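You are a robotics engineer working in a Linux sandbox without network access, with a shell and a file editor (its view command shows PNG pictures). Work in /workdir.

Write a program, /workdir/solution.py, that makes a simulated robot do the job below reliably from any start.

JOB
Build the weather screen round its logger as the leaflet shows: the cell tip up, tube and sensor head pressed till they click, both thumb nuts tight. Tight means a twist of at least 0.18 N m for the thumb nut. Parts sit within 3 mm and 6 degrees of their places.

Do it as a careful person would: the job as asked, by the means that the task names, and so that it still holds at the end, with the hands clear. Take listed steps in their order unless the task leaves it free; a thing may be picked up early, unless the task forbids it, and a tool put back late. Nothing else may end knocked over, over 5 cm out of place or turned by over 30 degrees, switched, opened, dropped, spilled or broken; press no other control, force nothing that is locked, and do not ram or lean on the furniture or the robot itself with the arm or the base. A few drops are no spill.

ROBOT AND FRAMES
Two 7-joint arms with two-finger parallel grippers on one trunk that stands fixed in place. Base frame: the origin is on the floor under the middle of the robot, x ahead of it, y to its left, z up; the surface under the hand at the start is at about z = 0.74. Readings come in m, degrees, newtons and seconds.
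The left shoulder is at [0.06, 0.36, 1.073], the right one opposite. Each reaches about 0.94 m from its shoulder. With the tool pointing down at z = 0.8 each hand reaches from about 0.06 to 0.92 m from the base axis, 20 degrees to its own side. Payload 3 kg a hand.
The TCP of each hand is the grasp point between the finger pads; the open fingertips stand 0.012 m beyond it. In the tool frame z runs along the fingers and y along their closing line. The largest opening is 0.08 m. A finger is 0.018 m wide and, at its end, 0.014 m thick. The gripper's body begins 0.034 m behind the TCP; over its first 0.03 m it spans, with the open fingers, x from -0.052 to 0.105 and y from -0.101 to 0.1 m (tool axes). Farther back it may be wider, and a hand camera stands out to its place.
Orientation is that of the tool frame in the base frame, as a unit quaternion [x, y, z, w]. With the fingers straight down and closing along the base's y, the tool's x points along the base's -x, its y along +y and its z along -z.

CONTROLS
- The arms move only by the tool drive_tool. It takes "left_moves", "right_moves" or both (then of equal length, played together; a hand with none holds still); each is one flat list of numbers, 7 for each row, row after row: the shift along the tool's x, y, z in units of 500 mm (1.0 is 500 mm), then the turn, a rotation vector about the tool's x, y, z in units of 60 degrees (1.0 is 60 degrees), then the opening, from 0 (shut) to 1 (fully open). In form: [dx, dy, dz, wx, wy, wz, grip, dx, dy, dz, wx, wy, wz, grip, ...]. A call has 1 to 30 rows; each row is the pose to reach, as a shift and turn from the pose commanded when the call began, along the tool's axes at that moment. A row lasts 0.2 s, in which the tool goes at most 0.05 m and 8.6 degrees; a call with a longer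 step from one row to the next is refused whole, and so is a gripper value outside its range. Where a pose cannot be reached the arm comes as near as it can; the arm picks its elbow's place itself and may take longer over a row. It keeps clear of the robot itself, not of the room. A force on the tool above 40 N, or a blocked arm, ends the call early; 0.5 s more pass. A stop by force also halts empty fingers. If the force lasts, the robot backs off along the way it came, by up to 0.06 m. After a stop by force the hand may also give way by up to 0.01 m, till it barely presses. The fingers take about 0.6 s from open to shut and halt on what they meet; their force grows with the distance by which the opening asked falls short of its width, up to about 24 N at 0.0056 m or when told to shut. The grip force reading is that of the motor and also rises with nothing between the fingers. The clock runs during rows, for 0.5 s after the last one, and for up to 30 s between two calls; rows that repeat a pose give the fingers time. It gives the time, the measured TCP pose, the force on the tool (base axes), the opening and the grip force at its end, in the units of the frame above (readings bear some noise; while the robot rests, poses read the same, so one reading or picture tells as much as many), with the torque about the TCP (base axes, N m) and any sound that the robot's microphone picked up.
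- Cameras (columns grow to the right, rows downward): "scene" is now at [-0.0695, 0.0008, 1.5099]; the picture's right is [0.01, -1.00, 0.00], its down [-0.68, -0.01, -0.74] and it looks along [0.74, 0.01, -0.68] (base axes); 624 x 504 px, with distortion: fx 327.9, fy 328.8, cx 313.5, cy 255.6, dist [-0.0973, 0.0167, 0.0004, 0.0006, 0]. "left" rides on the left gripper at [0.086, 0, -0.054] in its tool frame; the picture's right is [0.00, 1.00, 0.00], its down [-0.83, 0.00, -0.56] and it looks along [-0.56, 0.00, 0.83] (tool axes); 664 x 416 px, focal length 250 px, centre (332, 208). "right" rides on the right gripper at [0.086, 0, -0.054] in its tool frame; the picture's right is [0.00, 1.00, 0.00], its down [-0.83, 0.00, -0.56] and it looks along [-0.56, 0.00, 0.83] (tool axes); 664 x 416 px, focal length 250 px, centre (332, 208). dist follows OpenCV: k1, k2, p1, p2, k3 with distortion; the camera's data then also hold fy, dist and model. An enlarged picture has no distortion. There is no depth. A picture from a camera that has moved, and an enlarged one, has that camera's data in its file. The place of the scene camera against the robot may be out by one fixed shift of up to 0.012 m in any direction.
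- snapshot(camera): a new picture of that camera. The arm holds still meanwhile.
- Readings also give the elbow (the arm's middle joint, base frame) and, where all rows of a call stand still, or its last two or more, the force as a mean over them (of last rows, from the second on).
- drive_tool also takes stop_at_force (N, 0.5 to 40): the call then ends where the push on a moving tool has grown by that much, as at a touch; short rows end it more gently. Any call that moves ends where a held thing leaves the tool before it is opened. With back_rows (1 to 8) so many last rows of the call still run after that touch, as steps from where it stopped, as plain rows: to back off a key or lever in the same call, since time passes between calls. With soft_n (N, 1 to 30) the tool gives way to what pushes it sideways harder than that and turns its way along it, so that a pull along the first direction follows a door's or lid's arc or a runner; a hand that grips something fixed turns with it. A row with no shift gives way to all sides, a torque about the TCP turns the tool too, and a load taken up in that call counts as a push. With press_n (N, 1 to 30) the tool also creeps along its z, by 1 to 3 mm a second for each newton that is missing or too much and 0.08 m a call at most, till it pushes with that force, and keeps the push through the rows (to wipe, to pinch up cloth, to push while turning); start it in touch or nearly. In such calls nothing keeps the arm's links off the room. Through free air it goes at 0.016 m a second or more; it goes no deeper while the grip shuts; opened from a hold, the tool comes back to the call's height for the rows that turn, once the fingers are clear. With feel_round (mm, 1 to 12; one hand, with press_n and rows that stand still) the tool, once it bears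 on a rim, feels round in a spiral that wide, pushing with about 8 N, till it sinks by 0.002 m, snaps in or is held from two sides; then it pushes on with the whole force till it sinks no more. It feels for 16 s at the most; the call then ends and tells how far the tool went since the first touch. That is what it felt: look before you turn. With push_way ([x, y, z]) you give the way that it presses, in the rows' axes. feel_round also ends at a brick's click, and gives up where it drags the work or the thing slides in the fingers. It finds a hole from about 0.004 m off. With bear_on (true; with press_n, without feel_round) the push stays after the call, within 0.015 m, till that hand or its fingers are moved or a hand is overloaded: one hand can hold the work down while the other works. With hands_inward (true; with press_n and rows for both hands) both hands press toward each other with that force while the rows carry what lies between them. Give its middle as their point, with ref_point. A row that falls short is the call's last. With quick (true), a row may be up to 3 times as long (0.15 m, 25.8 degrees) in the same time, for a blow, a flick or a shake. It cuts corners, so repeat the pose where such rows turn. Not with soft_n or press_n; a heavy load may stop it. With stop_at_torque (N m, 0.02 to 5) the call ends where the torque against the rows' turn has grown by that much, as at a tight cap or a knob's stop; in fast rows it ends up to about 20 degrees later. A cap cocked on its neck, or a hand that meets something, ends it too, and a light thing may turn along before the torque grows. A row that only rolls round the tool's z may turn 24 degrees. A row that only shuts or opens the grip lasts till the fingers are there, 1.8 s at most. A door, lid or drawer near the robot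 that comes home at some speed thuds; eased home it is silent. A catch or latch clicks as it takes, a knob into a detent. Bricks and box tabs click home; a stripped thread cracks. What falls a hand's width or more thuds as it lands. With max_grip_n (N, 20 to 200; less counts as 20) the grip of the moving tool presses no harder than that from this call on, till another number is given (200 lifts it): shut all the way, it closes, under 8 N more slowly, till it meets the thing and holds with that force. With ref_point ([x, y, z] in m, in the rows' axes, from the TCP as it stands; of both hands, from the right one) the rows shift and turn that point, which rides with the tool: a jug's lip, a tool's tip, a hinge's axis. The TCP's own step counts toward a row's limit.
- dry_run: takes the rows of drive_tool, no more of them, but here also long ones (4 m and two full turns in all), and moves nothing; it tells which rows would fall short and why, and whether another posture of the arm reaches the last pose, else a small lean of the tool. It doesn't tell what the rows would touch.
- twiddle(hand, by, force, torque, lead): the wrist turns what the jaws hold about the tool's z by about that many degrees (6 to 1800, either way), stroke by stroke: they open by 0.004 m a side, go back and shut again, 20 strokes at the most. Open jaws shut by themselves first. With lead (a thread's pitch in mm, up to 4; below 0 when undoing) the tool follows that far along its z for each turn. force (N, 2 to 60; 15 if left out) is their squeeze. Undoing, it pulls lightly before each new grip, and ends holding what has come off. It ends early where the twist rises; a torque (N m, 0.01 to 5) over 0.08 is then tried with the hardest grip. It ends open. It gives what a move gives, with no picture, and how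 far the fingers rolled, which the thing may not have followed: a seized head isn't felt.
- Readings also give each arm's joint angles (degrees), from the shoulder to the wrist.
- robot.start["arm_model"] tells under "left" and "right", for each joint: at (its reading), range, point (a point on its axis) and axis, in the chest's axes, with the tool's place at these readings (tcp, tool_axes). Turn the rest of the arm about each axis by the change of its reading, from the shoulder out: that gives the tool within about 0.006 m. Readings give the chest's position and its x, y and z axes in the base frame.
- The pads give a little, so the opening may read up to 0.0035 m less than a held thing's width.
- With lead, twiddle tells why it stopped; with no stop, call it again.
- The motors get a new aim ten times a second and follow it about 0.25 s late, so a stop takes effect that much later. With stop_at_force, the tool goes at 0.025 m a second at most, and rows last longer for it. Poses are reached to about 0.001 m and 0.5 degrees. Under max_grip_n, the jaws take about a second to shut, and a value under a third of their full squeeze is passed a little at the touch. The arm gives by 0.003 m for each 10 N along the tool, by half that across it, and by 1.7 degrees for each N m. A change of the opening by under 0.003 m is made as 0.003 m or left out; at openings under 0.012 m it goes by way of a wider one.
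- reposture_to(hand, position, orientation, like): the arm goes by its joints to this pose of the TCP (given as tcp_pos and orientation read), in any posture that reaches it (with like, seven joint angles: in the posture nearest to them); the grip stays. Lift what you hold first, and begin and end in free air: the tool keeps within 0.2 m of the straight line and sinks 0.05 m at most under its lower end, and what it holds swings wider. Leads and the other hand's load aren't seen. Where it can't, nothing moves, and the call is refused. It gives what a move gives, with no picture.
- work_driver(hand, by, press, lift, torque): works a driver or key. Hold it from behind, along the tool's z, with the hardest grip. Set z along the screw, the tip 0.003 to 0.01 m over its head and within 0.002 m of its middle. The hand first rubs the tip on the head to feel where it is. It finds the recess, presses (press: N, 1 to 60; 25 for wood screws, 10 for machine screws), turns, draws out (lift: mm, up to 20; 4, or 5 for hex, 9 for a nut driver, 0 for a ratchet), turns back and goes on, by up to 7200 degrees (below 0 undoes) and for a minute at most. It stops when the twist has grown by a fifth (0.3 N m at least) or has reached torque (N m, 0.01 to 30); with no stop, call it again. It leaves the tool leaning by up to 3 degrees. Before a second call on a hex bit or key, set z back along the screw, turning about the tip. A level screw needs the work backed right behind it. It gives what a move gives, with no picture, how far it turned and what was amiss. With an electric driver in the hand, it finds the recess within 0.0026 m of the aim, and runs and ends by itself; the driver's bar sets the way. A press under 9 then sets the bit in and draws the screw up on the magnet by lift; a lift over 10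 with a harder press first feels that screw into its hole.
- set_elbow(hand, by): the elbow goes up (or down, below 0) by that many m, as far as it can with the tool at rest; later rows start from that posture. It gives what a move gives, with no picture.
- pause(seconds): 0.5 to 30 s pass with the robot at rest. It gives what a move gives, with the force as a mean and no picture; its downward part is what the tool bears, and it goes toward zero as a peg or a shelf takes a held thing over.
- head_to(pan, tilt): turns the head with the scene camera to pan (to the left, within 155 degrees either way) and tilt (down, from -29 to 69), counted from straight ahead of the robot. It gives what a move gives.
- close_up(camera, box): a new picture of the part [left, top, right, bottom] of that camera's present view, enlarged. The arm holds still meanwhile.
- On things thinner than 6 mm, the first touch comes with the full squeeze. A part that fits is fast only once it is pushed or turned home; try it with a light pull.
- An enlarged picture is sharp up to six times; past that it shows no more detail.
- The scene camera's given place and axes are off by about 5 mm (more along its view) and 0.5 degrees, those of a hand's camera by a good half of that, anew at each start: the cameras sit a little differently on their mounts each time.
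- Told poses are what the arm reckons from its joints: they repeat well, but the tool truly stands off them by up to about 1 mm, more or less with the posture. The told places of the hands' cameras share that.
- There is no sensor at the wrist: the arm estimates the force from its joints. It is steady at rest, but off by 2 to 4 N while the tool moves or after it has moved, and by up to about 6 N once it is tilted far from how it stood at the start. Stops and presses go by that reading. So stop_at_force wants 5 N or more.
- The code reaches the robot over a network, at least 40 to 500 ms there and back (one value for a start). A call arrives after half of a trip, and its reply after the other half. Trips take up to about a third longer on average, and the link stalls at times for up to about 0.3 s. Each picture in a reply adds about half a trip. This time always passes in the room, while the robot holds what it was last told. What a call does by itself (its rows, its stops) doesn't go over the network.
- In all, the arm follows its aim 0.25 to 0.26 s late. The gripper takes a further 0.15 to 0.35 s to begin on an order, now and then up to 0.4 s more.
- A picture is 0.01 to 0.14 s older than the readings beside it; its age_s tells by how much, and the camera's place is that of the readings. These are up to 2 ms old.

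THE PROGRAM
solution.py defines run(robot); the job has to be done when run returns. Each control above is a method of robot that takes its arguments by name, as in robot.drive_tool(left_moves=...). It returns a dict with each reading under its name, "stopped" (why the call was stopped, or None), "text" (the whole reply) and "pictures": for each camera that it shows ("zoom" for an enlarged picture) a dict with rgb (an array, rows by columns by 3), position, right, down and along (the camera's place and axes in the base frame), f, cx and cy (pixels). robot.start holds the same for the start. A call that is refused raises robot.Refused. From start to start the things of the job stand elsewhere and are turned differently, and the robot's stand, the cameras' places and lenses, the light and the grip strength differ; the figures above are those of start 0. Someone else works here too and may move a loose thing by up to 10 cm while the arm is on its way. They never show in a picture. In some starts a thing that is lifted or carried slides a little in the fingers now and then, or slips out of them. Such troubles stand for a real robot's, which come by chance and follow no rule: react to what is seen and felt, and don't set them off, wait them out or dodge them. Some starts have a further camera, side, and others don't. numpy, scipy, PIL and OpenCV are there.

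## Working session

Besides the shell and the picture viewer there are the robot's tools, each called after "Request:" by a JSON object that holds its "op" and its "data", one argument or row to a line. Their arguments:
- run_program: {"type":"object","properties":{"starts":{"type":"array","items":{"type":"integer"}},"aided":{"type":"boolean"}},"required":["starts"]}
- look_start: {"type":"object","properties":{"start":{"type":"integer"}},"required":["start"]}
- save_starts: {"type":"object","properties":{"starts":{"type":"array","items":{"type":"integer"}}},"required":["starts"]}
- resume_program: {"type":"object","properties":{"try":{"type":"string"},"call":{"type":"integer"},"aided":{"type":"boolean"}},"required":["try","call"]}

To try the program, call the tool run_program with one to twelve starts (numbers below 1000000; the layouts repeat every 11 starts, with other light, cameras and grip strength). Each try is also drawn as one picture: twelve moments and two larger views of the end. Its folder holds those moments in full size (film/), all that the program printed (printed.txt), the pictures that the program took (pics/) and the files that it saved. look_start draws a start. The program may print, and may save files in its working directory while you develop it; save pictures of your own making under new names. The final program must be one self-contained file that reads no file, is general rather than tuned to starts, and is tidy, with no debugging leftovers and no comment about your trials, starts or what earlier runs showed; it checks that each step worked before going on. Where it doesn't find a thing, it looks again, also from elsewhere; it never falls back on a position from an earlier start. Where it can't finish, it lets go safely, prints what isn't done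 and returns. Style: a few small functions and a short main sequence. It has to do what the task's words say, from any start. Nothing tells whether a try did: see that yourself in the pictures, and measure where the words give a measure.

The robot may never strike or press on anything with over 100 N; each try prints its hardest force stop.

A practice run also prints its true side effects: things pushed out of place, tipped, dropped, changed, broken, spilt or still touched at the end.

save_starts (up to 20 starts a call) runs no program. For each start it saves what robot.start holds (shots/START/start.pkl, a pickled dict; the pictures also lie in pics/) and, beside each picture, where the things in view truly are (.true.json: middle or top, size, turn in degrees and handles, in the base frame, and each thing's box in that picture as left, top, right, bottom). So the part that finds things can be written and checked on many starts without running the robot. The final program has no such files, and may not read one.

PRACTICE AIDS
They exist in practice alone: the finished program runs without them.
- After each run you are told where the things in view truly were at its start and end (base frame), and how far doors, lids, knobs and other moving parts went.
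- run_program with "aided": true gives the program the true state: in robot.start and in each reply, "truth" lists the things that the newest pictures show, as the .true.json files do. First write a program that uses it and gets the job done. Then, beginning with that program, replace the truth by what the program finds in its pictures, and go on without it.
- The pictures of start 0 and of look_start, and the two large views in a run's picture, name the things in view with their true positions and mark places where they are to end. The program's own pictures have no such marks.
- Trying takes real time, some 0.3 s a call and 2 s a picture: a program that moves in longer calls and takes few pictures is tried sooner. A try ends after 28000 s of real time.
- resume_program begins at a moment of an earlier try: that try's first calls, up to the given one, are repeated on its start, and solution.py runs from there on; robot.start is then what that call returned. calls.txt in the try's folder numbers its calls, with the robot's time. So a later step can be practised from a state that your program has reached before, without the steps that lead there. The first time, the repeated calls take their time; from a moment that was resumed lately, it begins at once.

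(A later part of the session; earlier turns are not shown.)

```bash
cd /workdir && wc -l dev/*.py | tail -30 && cat dev/build.sh && cat dev/d_job.py
```

```text
     4 dev/r6.py
    21 dev/r7.py
    11 dev/r8.py
    13 dev/r9.py
     8 dev/show.py
    10 dev/survey_data.py
    22 dev/t1.py
    12 dev/t10.py
    14 dev/t11.py
    24 dev/t12.py
    11 dev/t13.py
    25 dev/t14.py
    10 dev/t14b.py
    13 dev/t15.py
    21 dev/t16.py
    20 dev/t17.py
    33 dev/t18.py
    35 dev/t18b.py
    18 dev/t19.py
    18 dev/t2.py
    26 dev/t3.py
    10 dev/t4.py
    41 dev/t5.py
    21 dev/t6.py
    11 dev/t7.py
    19 dev/t8.py
    20 dev/t9.py
    19 dev/x_data.py
    91 dev/x_debug.py
  4499 total
cd /workdir; cat dev/a_parts.py dev/b_seeing.py dev/c_hands.py dev/d_job.py > dev/clean.py
if [ "$1" = clean ]; then cp dev/clean.py solution.py; else cat dev/clean.py dev/x_debug.py $1 > solution.py; fi
python -c "import solution" && wc -l dev/clean.py
# ---------------------------------------------------------------- the job

# Spots of the table that a hand looks at, y toward its own side, in the order in which it tries them.
SPOTS = [(0.66, 0.3), (0.87, 0.3), (0.76, 0.0), (0.6, 0.05), (0.9, 0.1), (0.58, 0.45), (0.86, 0.5)]
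# Views of the base for calibration: distance, yaw toward the other side, pitch.
ROUND_THE_BASE = [(0.38, 46, 22), (0.23, 70, 5), (0.23, 60, 35), (0.23, -20, 35), (0.25, -20, 5)]
ATTEMPTS = 5


class Job:
    """The two hands and what is known of the table."""

    def __init__(self, robot):
        self.robot, self.hands = robot, [Hand(robot, 'right'), Hand(robot, 'left')]
        self.troubles = Setback, robot.Refused, ValueError, cv2.error
        self.base = Thing('base', TABLE * Z)
        self.loose = []  # the parts that have been seen and are not yet on the base
        self.boards = np.zeros((0, 3))  # points on their tops
        self.sockets = []  # points on the one that the tube has left
        self.missed = set()  # the kinds of which a part may have fallen over
        self.snags = []  # in the present step: what the fingers met, and what turned out to be no part

    @property
    def table(self):
        return self.base.pos[2]

    def other(self, hand):
        return self.hands[hand is self.hands[0]]

    def besides(self, part):
        return [thing for thing in self.loose + [self.base] if thing is not part]

    def look(self, hand, point, field):
        hands = [(h.pos, h.rot, hand_boxes(h.width)) for h in self.hands]
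        return View(hand.picture(point, field), hand.mount, hands, hand.white)

    def travel(self, hand, pos, rot, opening=FULL_OPENING):
        hanging = max(25, GRIPS[hand.held.kind].height if hand.held else 0) * MM
        try:
            hand.travel(pos, rot, self.table + self.base.top + hanging + 20 * MM, opening)
        except Blocked:
            self.snags.append([hand.wrist(pos, rot)])
            raise

    def withdraw(self, hand, pos, rot):
        """Brings the hand to a pose in free air, where the arm has room to unwind."""
        self.travel(hand, pos, rot)
        if hand.wound:
            hand.unwind()

    def park(self, hand):
        self.withdraw(hand, np.array([0.55, 0.35 * hand.sign, self.table + 0.28]), pointing(0, 0))

    def watch(self, hand, beside=0):
        """Brings the hand to where it sees the top of the rods, across the other hand's heading."""
        yaw = -hand.sign * np.clip(46 - hand.sign * beside, 32, 80)
        self.withdraw(hand, *hand.viewpoint(self.base.world(ROD_TOP * Z), 0.4, yaw, 22, 9))

    def view_of(self, hand, spot):
        point = np.array([spot[0], spot[1] * hand.sign, self.table])
        yaw = heading(point - hand.shoulder)
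        self.travel(hand, *hand.viewpoint(point, 0.37, yaw, -10 if span(point, hand.shoulder) < 0.83 else 0))
        return self.look(hand, point, 0.3)

    def find_base(self):
        for spot, hand in itertools.product(sorted(SPOTS, key=lambda spot: spot[1]), self.hands):
            self.park(self.other(hand))
            view = self.view_of(hand, spot)
            fits = [standing(view, self.base.at(place, LEVEL), slack=5) for place in blobs(view, 'base', self.table)]
            base, quality = best(fits)
            if quality > 0.45:
                self.base = base
                return
        raise Setback('the base was not found')

    def calibrate(self, hand):
        self.park(self.other(hand))
        middle, views = self.base.world(0.07 * Z), []
        for distance, yaw, pitch in ROUND_THE_BASE:
            self.travel(hand, *hand.viewpoint(middle, distance, -hand.sign * yaw, pitch))
            views.append(self.look(hand, middle, 0.19))
        hand.mount, self.base = calibrate(views, self.base)
        white = np.median([circle(view, view.log, self.base, 30 * MM, DISC_TOP) for view in views], (0, 1))
        hand.white = hand.white + white - white[1]

    def survey(self, hand, spot):
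        """Looks at a spot of the table and brings what is known of it up to date."""
        view = self.view_of(hand, spot)
        self.loose = [t for t in self.loose if not view.shows(t.middle + t.solid.radius * round_z(4)).all()]
        self.boards = np.concatenate([self.boards[~view.shows(self.boards)], boards_in(view, self.table)])
        found = [fit for kind in GRIPS for fit in parts_in(view, kind, self.table, [self.base])]
        found += [fit for kind in sorted(self.missed) for fit in fallen_in(view, kind, self.table, [self.base])]
        for thing, _ in sorted(found, key=lambda fit: -fit[1]):
            if not any(thing.overlaps(known) for known in self.loose + [self.base]):
                self.loose.append(thing)

    # ------------------------------------------------------------ taking a part

    def obstacles(self, things, near):
        """Points on the things, the boards and the snags round a place, and under what overhangs."""
        points = np.concatenate([thing.surface for thing in things] + [self.boards] + self.sockets + self.snags)
        points = np.concatenate([points, points - 35 * MM * Z])
        points = points[(points[:, 2] > self.table) & (np.hypot(*(points - near).T[:2]) < 0.35)]
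        return np.concatenate([points, [near - Z]])

    def strain(self, hand, rot, pos, opening, points, ample=8 * MM):
        """How awkward that pose is for the hand; infinite where it cannot be had."""
        reach, askew = min(hand.spare_reach(pos + up * Z, rot) for up in (0, 0.06)), heading(-rot.apply(X))
        room = hand.clearance(pos, rot, opening, points, self.table) if reach > 2 * MM and abs(askew) < 95 else 0
        if room < 2 * MM:
            return np.inf
        return 3 * max(0, 1 - reach / 0.02) ** 2 + 5 * max(0, 1 - room / ample) ** 2 + (askew / 50) ** 2

    def grasp(self, hand, rot, part, points):
        """The cost, the TCP's place and the opening to take the part: if need be with the edges of the pads,
        and a fallen tube also by its lower half."""
        pos, opening = part.grasp(rot)
        on_board = part.extent(Z)[0] > self.table + 0.4 * BOARD
        pos[2] = max(pos[2], self.table + BOARD * on_board + FINGERTIPS)
        shifts = [mm * np.cross(rot.apply(Y), Z) for mm in (0, 5, -5)]
        for shift in shifts + [-mm * part.axis for mm in (25, 50) if part.kind == 'tube' and not part.upright]:
            cost = self.strain(hand, rot, pos + shift * MM, opening, points, 14 * MM)
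            if cost < np.inf:
                return cost + min(np.linalg.norm(shift), 15), pos + shift * MM, opening
        return np.inf, pos, opening

    def ways_on(self, hand, part, step, points):
        """Ways to take a standing part and put it on, as (cost, orientation at the part, at the base).
        Its holes tell how a plate has to be turned; other parts go on best square to the rods' line."""
        grip, yaws = GRIPS[part.kind], np.arange(-88, 89, 8)
        pos, opening = self.base.seat(step, step.leave + grip.height).pos, (grip.width + grip.leave) * MM
        stack = self.base.surface[self.base.surface[:, 2] > pos[2] - 0.06]
        slant = LEVEL if part.plumb else Rot.from_rotvec(np.cross(Z, part.axis))
        for pitch in range(10, 41, 5):
            here = [slant * pointing(yaw, pitch) for yaw in yaws]
            there = [pointing(yaw, pitch) for yaw in half_turn(yaws + self.base.yaw - (part.yaw if part.wide else 90))]
            first = [self.grasp(hand, rot, part, points)[0] for rot in here]
            second = [self.strain(hand, rot, pos, opening, stack, 6 * MM) for rot in there]
            for i in range(len(yaws)):
                j = i if part.wide else np.argmin(second + (yaws / 15) ** 2)
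                yield first[i] + second[j] + ((pitch - 15) / 20) ** 2, here[i], there[j]

    def ways_up(self, hand, part, points):
        """Ways to take a fallen part, best those from which the hand can pitch it farthest toward upright.
        One that is hemmed in may be taken askew, a short one also by its ends."""
        asides = (0, 12, -12, 24, -24) + ((36, -36, 48, -48) if part.kind == 'tube' else (90, 78, 102))
        for aside, back, pitch in itertools.product(asides, (0, 180), range(-42, 23, 8)):
            rot = pointing(heading(part.axis) + aside + back, pitch)
            lean = min(part.at(part.pos, pointing(0, last) * rot.inv() * part.rot).lean for last in (28, -50))
            askew = abs(np.sin(2 * np.arcsin(0.999 * rot.apply(Y) @ part.axis)))
            yield self.grasp(hand, rot, part, points)[0] + lean / 2 + 15 * askew, rot, None

    def plan(self, part, step, others):
        """The hand for this part and how it is turned at the part and at the base, or None."""
        if any(span(part.middle, snag[0]) < 8 * MM for snag in self.snags):
            return None
        points = self.obstacles(others, part.pos)
        for hand in sorted(self.hands, key=lambda h: span(h.shoulder, part.pos)):
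            ways = self.ways_on(hand, part, step, points) if part.upright else self.ways_up(hand, part, points)
            cost, here, there = min(ways, key=lambda way: way[0])
            if cost < np.inf:
                return hand, here, there

    def free_shifts(self, plate):
        """Shifts along the table by which the plate runs into nothing, the roomiest first."""
        points = self.obstacles(self.besides(plate), plate.pos)[:, :2]
        shifts = np.concatenate([round_z(16) * mm * MM for mm in (40, 70)])
        shifts = shifts[(shifts[:, 0] < max(0.8 - plate.pos[0], MM)) & (plate.pos[0] + shifts[:, 0] > 0.6)]
        room = cdist((plate.pos + shifts)[:, :2], points).min(1) - plate.solid.radius
        return [shifts[i] for i in np.argsort(shifts[:, 0] / 4 - np.minimum(room, 0.04)) if room[i] > 6 * MM]

    def ways_to_slide(self, plate, shift):
        """Ways to bring shut fingertips to just over the plate's flat, such that the hand can follow the shift."""
        before, after = (self.obstacles(self.besides(left_out), plate.pos) for left_out in (None, plate))
        for hand, out, yaw, pitch in itertools.product(self.hands, round_z(12), range(-60, 61, 20), (0, 10, 20, 29)):
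            rot = pointing(yaw, pitch)
            pos = fingertips_on(plate, 46 * MM * out, rot) + 5 * MM * Z
            cost = self.strain(hand, rot, pos, 0, before, 3 * MM) + self.strain(hand, rot, pos + shift, 0, after)
            yield cost + pitch / 20 - out @ unit(shift), hand, pos, rot

    def slide(self, hand, pos, rot, shift):
        """Presses lightly on the plate under that place and draws it along the table."""
        self.park(self.other(hand))
        self.travel(hand, pos + 0.03 * Z, rot, 0)
        hand.lower(39 * MM, 2 * MM, force=8)
        hand.press(10, rest=1, pos=hand.aim + shift, step=4 * MM)
        self.survey(hand, (pos + shift)[:2] * [1, hand.sign])

    def make_room(self, part, step):
        """Slides a plate that is out of reach, or in the way of the part, if that helps; says whether it did."""
        for plate in [t for t in self.loose if t.wide and t.plumb and span(t.pos, part.pos) < 0.15]:
            for shift in self.free_shifts(plate):
                moved = plate.at(plate.pos + shift, plate.rot)
                others = [moved if thing is plate else thing for thing in self.besides(part)]
                if self.plan(moved if part is plate else part, step, others):
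                    cost, *way = min(self.ways_to_slide(plate, shift), key=lambda way: way[0])
                    if cost < np.inf:
                        self.slide(*way, shift)
                        return True
        return False

    def choose(self, step):
        """A part for this step that can be taken, a fallen one first; makes room or looks round if there is none."""
        for spot, hand in itertools.product(SPOTS + SPOTS[:1], self.hands):
            parts = [thing for thing in self.loose if thing.kind == step.kind]
            for part in sorted(parts, key=lambda t: (t.plumb, span(t.pos, self.base.pos))):
                plan = self.plan(part, step, self.besides(part))
                if plan:
                    return part, *plan
            self.missed.add(step.kind)
            any(self.make_room(part, step) for part in parts)
            self.watch(self.other(hand))
            self.survey(hand, spot)
        self.snags.clear()
        raise Setback(f'no {step.kind} was found within reach')

    def approach(self, step):
        """Brings a hand to just over a part, and looks again till that stays where it was seen."""
        for _ in range(8):
            part, hand, here, there = self.choose(step)
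            if part.upright:
                self.watch(self.other(hand), heading(-there.apply(X)))
            else:
                self.park(self.other(hand))
            if hand.wound:
                self.watch(hand)
            points = self.obstacles(self.besides(part), part.pos)
            _, pos, opening = self.grasp(hand, here, part, points)
            self.travel(hand, np.r_[pos[:2], part.extent(Z)[1] + 24 * MM], here, opening)
            self.loose.remove(part)
            seen, quality = resting(self.look(hand, part.middle, part.field), part, self.besides(part))
            cost, pos, _ = self.grasp(hand, here, seen, points)
            swing, spin = np.linalg.norm(seen.axis - part.axis) / DEG, abs(half_turn(seen.yaw - part.yaw))
            turned = seen.upright != part.upright or (max(swing, spin) > 4 if part.wide else swing > 11)
            if quality < 0.5:
                self.snags.append([part.middle])
                self.survey(hand, part.pos[:2] * [1, hand.sign])
            elif turned or span(seen.pivot, part.pivot) > 7 * MM or cost == np.inf:
                self.loose.append(seen)
            else:
                return hand, seen, pos, there
        raise Setback(f'the {step.kind} did not stay where it was seen')

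    def take(self, hand, part, pos):
        """Grips the part with the TCP at that place, and lifts it."""
        hand.move(np.r_[pos[:2], hand.pos[2] - 4 * MM], within=1.1 * MM)
        way, opening = hand.pos[2] - pos[2], hand.opening
        if hand.lower(way if part.upright else way + 4 * MM, 3 * MM) < way - 3 * MM:
            tips = lattice([0], [opening / 2 + 7 * MM, -opening / 2 - 7 * MM], [14 * MM])
            self.snags.append(hand.pos + hand.rot.apply(tips))
            raise Setback(f'the fingers met something on the way down to the {part.kind}')
        hand.grip(0)
        width = GRIPS[part.kind].width * MM
        if not width - 3 * MM < hand.width < (width + 3 * MM if part.upright else opening - 8 * MM):
            hand.grip(opening)
            raise Setback(f'the fingers did not close on the {part.kind}')
        if part.kind == 'tube' and not self.sockets:
            self.sockets.append(part.pos + SOCKET.surface)
        hand.part, hand.source = part, (hand.pos, hand.rot)
        hand.drive(hand.pos + 0.03 * Z, step=8 * MM, rest=0)

    def set_down(self, hand, pos, rot):
        self.travel(hand, pos + 15 * MM * Z, rot)
        hand.lower(18 * MM, 1.5 * MM)
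        hand.let_go(GRIPS[hand.held.kind].take * MM)

    def ways_down(self, hand, place):
        """Ways to let the held part go over that place: best low and well short of tipping, or else on its side
        so that a better hold can be had."""
        points, opening = self.obstacles(self.loose + [self.base], place), hand.width + GRIPS[hand.held.kind].take * MM
        leans = {pitch: hand.part_at(place, pointing(0, pitch)).lean for pitch in range(-70, 56, 2)}
        flat = min(range(-44, 23, 2), key=lambda pitch: abs(leans[pitch] - 90))
        steep = [pitch for pitch, lean in leans.items() if lean < hand.held.solid.tipping]
        for yaw, pitch in itertools.product(range(-90, 91, 30), [flat] + steep):
            rot = pointing(yaw, pitch)
            hanging, depth = -hand.part_at(0 * Z, rot).extent(Z)[0], hand_depth(rot, opening) + 5 * MM
            pos, part = place + max(hanging, depth) * Z, hand.part_at(place + hanging * Z, rot)
            cost = self.strain(hand, rot, pos, opening, points) - 40 * span(pos, self.base.pos)
            cost += 100 * max(0, -hand.sign * hand.wrist(pos, rot)[1])
            if pitch != flat:
                yield cost + 80 * (part.lean / part.solid.tipping) ** 4 + 3 * max(depth - hanging, 0) / MM, pos, rot
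            elif cost < np.inf:
                yield cost + 35 + min(60, *(way[0] for way in self.ways_up(hand, part, points))), pos, rot

    def stand_up(self, hand):
        """Turns the held part as near to upright as the hand can, and lets it settle on the bare table."""
        places = bare_places(self.view_of(hand, (0.64, 0.15)), self.table)
        places = places[::1 + len(places) // 24]
        ways = [way for place in places for way in self.ways_down(hand, place) if way[0] < np.inf]
        if not ways:
            raise Setback('there is no room on the table')
        _, pos, rot = min(ways, key=lambda way: way[0])
        self.missed.add(hand.held.kind)
        self.set_down(hand, pos, rot)
        self.survey(hand, pos[:2] * [1, hand.sign])

    def fetch(self, step):
        """Takes a part for this step, after standing it up if need be; gives the hand and its way at the base."""
        for _ in range(6):
            hand, part, pos, there = self.approach(step)
            self.take(hand, part, pos)
            if part.upright:
                return hand, there
            self.stand_up(hand)
        raise Setback(f'the {step.kind} would not stand')

    # ------------------------------------------------------------ putting it on

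    def holding_at(self, hand, goal, rot):
        """The pose of the tool, near that orientation, in which the held part is at the goal."""
        part = rot * hand.held.rot
        rot = Rot.from_rotvec(np.cross(part.apply(Z), goal.axis)) * rot
        if goal.wide:
            rot = turn(Z, half_turn(goal.yaw - heading((rot * hand.held.rot).apply(X)))) * rot
        return goal.pos - rot.apply(hand.held.pos), rot

    def anchor(self, views, places, part):
        """Corrects the views by the base, and finely by its posts at these places."""
        if not any([align(view, self.base, [part]) for view in views]):
            raise Setback('the base is not where it was')
        for view in views:
            align(view, self.base.posts(*places), [self.base, part])

    def sight(self, hand, step):
        """Measures the part in the fingers, and then with both cameras where it is against what it goes onto."""
        part = hand.part
        foot = part.world(0.2 * part.solid.height * Z)
        views = [self.look(h, foot, part.field) for h in (hand, self.other(hand))]
        part, quality = in_fingers(views[0], part, hand.rot, [self.base])
        if quality < 0.5:
            raise Setback(f'the {part.kind} does not sit right in the fingers')
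        offset = part.pos - views[0].eye
        self.anchor(views, RODS if part.wide else [step.x], part)
        hand.part = triangulate(views, part.at(views[0].eye + offset, part.rot), [self.base])

    def line_up(self, hand, step, rot):
        """Brings the held part to just over the place where it goes on."""
        height = ROD_TOP / MM + 12
        self.travel(hand, *self.holding_at(hand, self.base.seat(step, height), rot))
        for _ in range(5):
            self.sight(hand, step)
            pos, rot = self.holding_at(hand, self.base.seat(step, height), hand.rot)
            if np.linalg.norm(pos - hand.pos) < 2.5 * MM and (rot * hand.rot.inv()).magnitude() < 3 * DEG:
                return hand.move(*self.holding_at(hand, self.base.seat(step, step.mouth + 4), rot), within=1.1 * MM)
            hand.move(pos, rot, within=1.2 * MM)
        raise Setback(f'the {step.kind} could not be lined up')

    def short_of(self, hand, height):
        return hand.part.pos[2] - self.table - height * MM

    def sink(self, hand, height, pace, within, feel):
        """Lowers the held part to that height, in mm; where it meets something, it may feel round for the way."""
        if self.short_of(hand, height) > 0:
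            hand.lower(self.short_of(hand, height), pace * MM, force=11)
        if feel and self.short_of(hand, height) > within * MM:
            hand.press(10, feel_round=3)
        return self.short_of(hand, height) < within * MM

    def insert(self, hand, step, rot):
        """Puts the held part onto its rod or into its socket; after a miss it lifts it and looks again."""
        for attempt in range(4):
            self.line_up(hand, step, rot)
            if self.sink(hand, step.mouth - 5, 1.5, 1.5, attempt) and self.sink(hand, step.leave, 3, 6, attempt):
                return
            hand.move(hand.pos + (15 * MM - self.short_of(hand, step.mouth)) * Z)
        raise Setback(f'the {step.kind} did not go on')

    def is_home(self, step):
        """Whether a camera sees the part of this step at its height."""
        part = self.base.seat(step)
        for hand in sorted(self.hands, key=lambda h: -span(h.pos, part.pos)):
            view = self.look(hand, part.middle, part.field)
            align(view, self.base, [part])
            seen, quality = refine([view], part, [0.5, 0.5, 4, 1, 1, 1], [self.base])
            if quality > 0.4 and abs(seen.pos[2] - part.pos[2]) < 2 * MM:
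                return True
        return False

    def push_home(self, hand, step):
        """Presses on the part's top with shut fingers."""
        hand.grip(0)
        hand.move(self.base.seat(step).world((SOLIDS[step.kind].height + 25 * MM) * Z), within=1.1 * MM)
        hand.lower(15 * MM, 1.5 * MM)
        hand.press(30)
        hand.move(hand.pos + 0.04 * Z)

    def fit(self, step):
        hand, rot = self.fetch(step)
        hand.clicked = step.kind not in CLICKING
        self.insert(hand, step, rot)
        if not hand.clicked:
            hand.press(28)
        hand.let_go(GRIPS[step.kind].leave * MM)
        if not hand.clicked:
            self.push_home(hand, step)
        if not hand.clicked:
            raise Setback(f'the {step.kind} did not click')

    def locate(self, step):
        """Measures the base anew, in case it has been pushed or moved. The part of this step may be on it."""
        for hand in self.hands:
            self.watch(hand)
        base = self.base
        for field, limit, pace in (0.2, 16, 1), (0.4, 120, 4), (0.2, 6, 1):
            views = [self.look(hand, base.world(0.08 * Z), field) for hand in self.hands]
            base = search(views, base, steps_over(x=(limit, pace), y=(limit, pace)), pace, [base.seat(step)])
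            base, _ = refine(views, base, [3, 3, 0, 0, 0, 0], [base.seat(step)])
            if pace == 1 and all([align(view, base, [base.seat(step)]) for view in views]):
                others = [base, base.seat(step)]
                rods = search(views, base.posts(*RODS), steps_over(rz=(30, 1)), 1, others)
                self.base = base.at(base.pos, refine(views, rods, [1, 1, 0.2, 0, 0, 2], others)[0].rot)
                return
        raise Setback('the base is not where it was')

    def tighten(self, step):
        """Turns the nut down, centring the fingers on it now and then, till it takes the full twist."""
        nut = self.base.seat(step, (step.home + step.mouth) / 2)
        self.base.pieces = [(s, at) for s, at in self.base.pieces if s is not nut.solid or at[0] * step.x < 0]
        hand = min(self.hands, key=lambda h: span(h.shoulder, nut.pos))
        self.watch(self.other(hand))
        rot = pointing(heading(nut.pos - hand.shoulder), 0)
        self.travel(hand, nut.world(63 * MM * Z), rot, 40 * MM)
        nut = search([self.look(hand, nut.pivot, nut.field)], nut, steps_over(z=(4, 1)), 1, [self.base])
        for _ in range(9):
            nut, _ = refine([self.look(hand, nut.pivot, nut.field)], nut, [3, 3, 2, 0, 0, 0], [self.base])
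            hand.move(nut.grasp(rot)[0], rot, within=1.1 * MM)
            if hand.screw(480):
                hand.move(hand.pos + 0.04 * Z)
                return self.locate(step)
            nut.pos[2] -= 480 / 360 * LEAD * MM
        raise Setback('the nut did not get tight')

    # ------------------------------------------------------------ when a step goes wrong

    def stand_clear(self):
        """Takes both hands away from the work, the farther one first. What one holds is put back,
        or else on the bare table."""
        for hand in sorted(self.hands, key=lambda h: -span(h.pos, self.base.pos)):
            with contextlib.suppress(*self.troubles):
                if hand.held:
                    self.set_down(hand, *hand.source)
            with contextlib.suppress(*self.troubles):
                if hand.held:
                    self.stand_up(hand)
                self.park(hand)

    def caught(self, step):
        """The plate of this step, if both cameras see it hanging on the rods short of home, or lying on their tips."""
        part, way = self.base.seat(step, (step.home + step.mouth) / 2), (step.mouth - step.home) / 2
        views = [self.look(hand, part.middle, 0.2) for hand in self.hands]
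        self.anchor(views, RODS, self.base.seat(step))
        guesses = [search(views, part, steps_over(z=(way, 2), rx=(24, 3), ry=(24, 3)), 2, [self.base]),
                   search(views, self.base.seat(step, step.mouth), steps_over(x=(20, 2), y=(20, 2)), 2, [self.base])]
        part, quality = best(refine(views, guess, [2, 2, 3, 3, 3, 0], [self.base]) for guess in guesses)
        return part if quality > 0.5 and part.pos[2] > self.base.seat(step).pos[2] + 2 * MM else None

    def ways_to_nudge(self, part, home):
        """Ways to bring shut fingertips down on the plate's high side, to just over its height at home."""
        points = self.obstacles(self.loose + [self.base], part.pos)
        turns = range(-90, 91, 15)
        for hand, aside, yaw, pitch in itertools.product(self.hands, turns, turns, range(20, 51, 10)):
            rot, out = pointing(yaw, pitch), turn(Z, heading(-part.axis) + aside).apply(X)
            pos = fingertips_on(home, 53 * MM * out, rot) + 2 * MM * Z
            yield self.strain(hand, rot, pos, 0, points) + (aside / 20) ** 2, hand, pos, rot

    def free(self, step):
        """Nudges a plate that has caught on the rods till it slides home; one at their tips is to be taken again."""
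        for _ in range(3):
            part = self.caught(step)
            if not part:
                return
            if part.pos[2] > self.base.seat(step, step.mouth - 12).pos[2]:
                return self.loose.append(part)
            cost, hand, pos, rot = min(self.ways_to_nudge(part, self.base.seat(step)), key=lambda way: way[0])
            if cost < np.inf:
                self.park(self.other(hand))
                self.travel(hand, np.r_[pos[:2], part.extent(Z)[1] + 20 * MM], rot, 0)
                hand.lower(hand.pos[2] - pos[2], 2 * MM, force=15)
                self.watch(hand)
                self.watch(self.other(hand))
        raise Setback(f'the {step.kind} has caught on the rods')

    def recover(self, step):
        self.missed.add(step.kind)
        self.stand_clear()
        self.locate(step)
        for hand in self.hands:
            for spot in SPOTS[:2]:
                self.survey(hand, spot)
            self.watch(hand)
        if step.kind in WIDE:
            self.free(step)

    def persist(self, task):
        """Tries a task till it works; it is told whether it has been tried before."""
        for attempt in range(ATTEMPTS - 1):
            with contextlib.suppress(*self.troubles):
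                return task(again=attempt > 0)
        task(again=True)

    def get_ready(self, again):
        """Finds the base, calibrates each camera on it and finds the parts."""
        if again:
            self.stand_clear()
        self.find_base()
        for hand in self.hands:
            self.calibrate(hand)
            for spot in SPOTS[:2]:
                self.survey(hand, spot)

    def do(self, action, step, again):
        """Does a step and sees that its part is home. After a setback it looks round first."""
        if again:
            self.recover(step)
        if not again or step in TIGHT_NUTS or not self.is_home(step):
            action(step)
            if not self.is_home(step):
                raise Setback(f'the {step.kind} is not home')
        self.base.pieces.append((SOLIDS[step.kind], np.array([step.x, 0, step.home]) * MM))
        self.snags.clear()


def run(robot):
    job = Job(robot)
    to_do = [(job.fit, step) for step in LEAFLET] + [(job.tighten, step) for step in TIGHT_NUTS]
    try:
        job.persist(job.get_ready)
        while to_do:
            job.persist(partial(job.do, *to_do[0]))
            del to_do[0]
        print('The weather screen is built.')
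    except job.troubles as trouble:
        print(f'Stopped: {trouble}. Not done:', ', '.join(f'{action.__name__} {step.kind}' for action, step in to_do))
    job.stand_clear()
```

```bash
cd /workdir && cat dev/c_hands.py
```

```text
# ---------------------------------------------------------------- the hands

FULL_OPENING = 80 * MM


def pointing(yaw, pitch):
    """The tool straight down, then pitched forward about its closing line and turned about the upright."""
    return turn(Z, yaw) * turn(Y, -pitch) * turn(Y, 180)


def hand_boxes(width):
    """Fingers, palm, camera and wrist as boxes (low corner, high corner) in the tool's axes."""
    y = width / 2 / MM
    finger = np.array([[(-6, y, 4), (6, y + 15, 12)], [(-9.5, y, -12), (9.5, y + 15, 8.5)],
                       [(-11, y + 6, -19), (11, y + 19, -12)], [(-12, y + 10, -36), (12, y + 29, -19)]])
    body = [[(-52, -102, -160), (35, 102, -35)], [(35, -25, -90), (105, 25, -35)], [(-50, -50, -270), (50, 50, -110)]]
    return np.sort(np.concatenate([finger, finger * [1, -1, 1], body]), axis=1) * MM


def hand_depth(rot, width):
    """How far the hand reaches under its TCP when it is turned so."""
    return -(hand_boxes(width) * rot.inv().apply(Z)).min(1).sum(1).min()


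def fingertips_on(plate, out, rot):
    """The TCP's place at which shut fingertips touch the flat of a level plate, that far out from its axis."""
    return plate.pos + out + PLATE_TOP * Z - rot.apply(6 * X + 12 * Z) * MM


class Hand:
    """One arm with its gripper and camera."""

    def __init__(self, robot, side):
        self.robot, self.side, self.sign = robot, side, 1 if side == 'left' else -1
        self.shoulder = np.array([0.06, 0.36 * self.sign, 1.073])
        self.mount, self.white = np.zeros(6), np.zeros(3)  # of its camera, as in View
        self.held = None  # the part in its fingers, in the tool's axes
        self.source = None  # the tool's pose when it took that part
        self.clicked = False
        self.read(robot.start)
        self.opening, self.aim = self.width, self.pos
        self.lens = robot.start['pictures'][side]
        self.eye = self.rot.inv().apply(self.lens['position'] - self.pos)
        self.gaze = self.rot.inv() * View(self.lens).told

    def read(self, reply):
        self.pos = np.array(reply[self.side + '_tcp_pos'])
        self.rot = Rot.from_quat(reply[self.side + '_orientation'])
        self.width, self.joints = reply[self.side + '_grip_width'], reply[self.side + '_joint angles']
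        self.clicked |= any(line.startswith('heard') and ('snap' in line or 'click' in line)
                            for line in reply['text'].splitlines())
        return reply

    def part_at(self, pos, rot):
        """The held part with the tool at that pose."""
        return self.held.at(pos + rot.apply(self.held.pos), rot * self.held.rot)

    @property
    def part(self):
        return self.part_at(self.pos, self.rot)

    @part.setter
    def part(self, thing):
        self.held = thing.at(self.rot.inv().apply(thing.pos - self.pos), self.rot.inv() * thing.rot)

    def wrist(self, pos, rot):
        """Where the forearm ends at that pose."""
        axis = rot.apply(Z)
        return pos - 0.207 * axis + 0.088 * unit(np.cross(axis, np.cross(self.shoulder - pos, axis)))

    def spare_reach(self, pos, rot):
        """How much farther the arm could stretch at that pose."""
        return 0.718 - np.linalg.norm(self.wrist(pos, rot) - self.shoulder)

    def clearance(self, pos, rot, opening, points, table):
        """How near the arm at that pose comes to the points or the table; gaps to low things count threefold."""
        low, high = hand_boxes(opening).transpose(1, 2, 0)[..., None]
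        local = rot.inv().apply(points - pos).T[:, None]
        gaps = np.maximum(low - local, local - high).max(0).min(0) * np.where(points[:, 2] < table + 11 * MM, 3, 1)
        forearm = np.linspace(self.wrist(pos, rot), self.shoulder, 12)[:4]
        return min(gaps.min(), cdist(forearm, points).min() - 0.06, 3 * (pos[2] - hand_depth(rot, opening) - table))

    def drive(self, pos=None, rot=None, step=45 * MM, rest=1, **options):
        """One straight move, with some rows of rest at its end. The arm stops a little off the place that it
        is sent to, its aim, from which the next move counts."""
        pos = self.aim if pos is None else pos
        shift = self.rot.inv().apply(pos - self.aim)
        spin = 0 * Z if rot is None else (self.rot.inv() * rot).as_rotvec() / DEG
        count = int(np.clip(np.ceil(max(np.linalg.norm(shift) / step, np.linalg.norm(spin) / 8)), 1, 30 - rest))
        shares = np.minimum(np.arange(1, count + rest + 1) / count, 1)
        rows = [[*shift * s / 0.5, *spin * s / 60, min(self.opening / FULL_OPENING, 1)] for s in shares]
        reply = self.read(self.robot.drive_tool(**{self.side + '_moves': np.ravel(rows).tolist()}, **options))
        self.aim = (pos + self.pos) / 2 if np.linalg.norm(pos - self.pos) < 1.3 * MM else self.pos
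        if self.held and self.width / MM < GRIPS[self.held.kind].width / 2:
            kind, self.held = self.held.kind, None
            raise Setback(f'the {kind} slipped out of the fingers')
        return reply

    def move(self, pos, rot=None, within=2 * MM):
        """Goes through free air, slowly where that is downward, till the tool is that near the pose."""
        rot = self.rot if rot is None else rot
        for _ in range(4):
            if np.linalg.norm(pos - self.pos) + 0.03 * (rot * self.rot.inv()).magnitude() < within:
                return
            downward = self.pos[2] - pos[2] > span(pos, self.pos)
            if self.drive(pos, rot, (12 if downward else 45) * MM, rest=2)['stopped']:
                break
        if np.linalg.norm(pos - self.pos) > within + 3 * MM:
            raise Blocked(f'the {self.side} hand did not get where it was sent')

    def travel(self, pos, rot, height, opening):
        """Up to the height, across while empty fingers take that opening, and down to the pose."""
        far = span(pos, self.pos) > 15 * MM or (rot * self.rot.inv()).magnitude() > 8 * DEG
        if far:
            self.move(self.pos + max(height - self.pos[2], 0) * Z, within=10 * MM)
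        self.opening = 0 if self.held else opening
        if far:
            self.move(pos + max(height - pos[2], 0) * Z, rot, within=6 * MM)
        self.move(pos, rot)

    @property
    def wound(self):
        """Whether the shoulder has wound itself up, its first joint against its third."""
        return abs(self.joints[2]) > 45

    def unwind(self):
        like = [self.joints[0] + self.joints[2], self.joints[1], 0, *self.joints[3:]]
        self.read(self.robot.reposture_to(hand=self.side, position=self.pos.tolist(),
                                          orientation=self.rot.as_quat().tolist(), like=like))
        self.aim = self.pos

    def grip(self, opening):
        self.opening = opening
        self.held = None if opening else self.held
        self.drive(rest=0)

    def let_go(self, wider):
        above = self.pos + 0.04 * Z
        self.grip(max(self.width, GRIPS[self.held.kind].width * MM) + wider)
        self.move(above, within=5 * MM)

    def lower(self, by, step, force=10):
        """Goes straight down till it meets that force; gives how far it came."""
        start = self.pos[2]
        self.drive(self.aim - by * Z, step=step, stop_at_force=force)
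        return start - self.pos[2]

    def press(self, force, rest=12, **options):
        self.drive(rest=rest, press_n=force, push_way=self.rot.inv().apply(-Z).tolist(), **options)

    def screw(self, degrees):
        """Turns the nut between the fingers down; says whether it is tight."""
        reply = self.read(self.robot.twiddle(hand=self.side, by=degrees, lead=LEAD, torque=TWIST, force=15))
        self.opening, self.aim = self.width, self.pos
        return 'torque' in (reply['stopped'] or '')

    def viewpoint(self, point, distance, yaw, pitch, raised=0):
        """The pose from which the camera sees the point, that many degrees from its axis toward the fingers."""
        rot = pointing(yaw, pitch)
        ray = (rot * self.gaze * turn(X, -raised)).apply(Z)
        return point - distance * ray - rot.apply(self.eye), rot

    def picture(self, point, field):
        """An enlarged picture that shows about field metres round the point, from top to bottom."""
        q = (self.rot * self.gaze).inv().apply(point - self.pos - self.rot.apply(self.eye)) - self.mount[:3]
        size = np.array(self.lens['rgb'].shape[1::-1])
        half = size / 2 * np.clip(field * self.lens['f'] / q[2] / size[1], 1 / 6, 0.98)
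        middle = np.clip(q[:2] / q[2] * self.lens['f'] + [self.lens['cx'], self.lens['cy']], half, size - half)
        box = np.rint(np.r_[middle - half, middle + half]).astype(int).tolist()
        return self.robot.close_up(camera=self.side, box=box)['pictures']['zoom']
```

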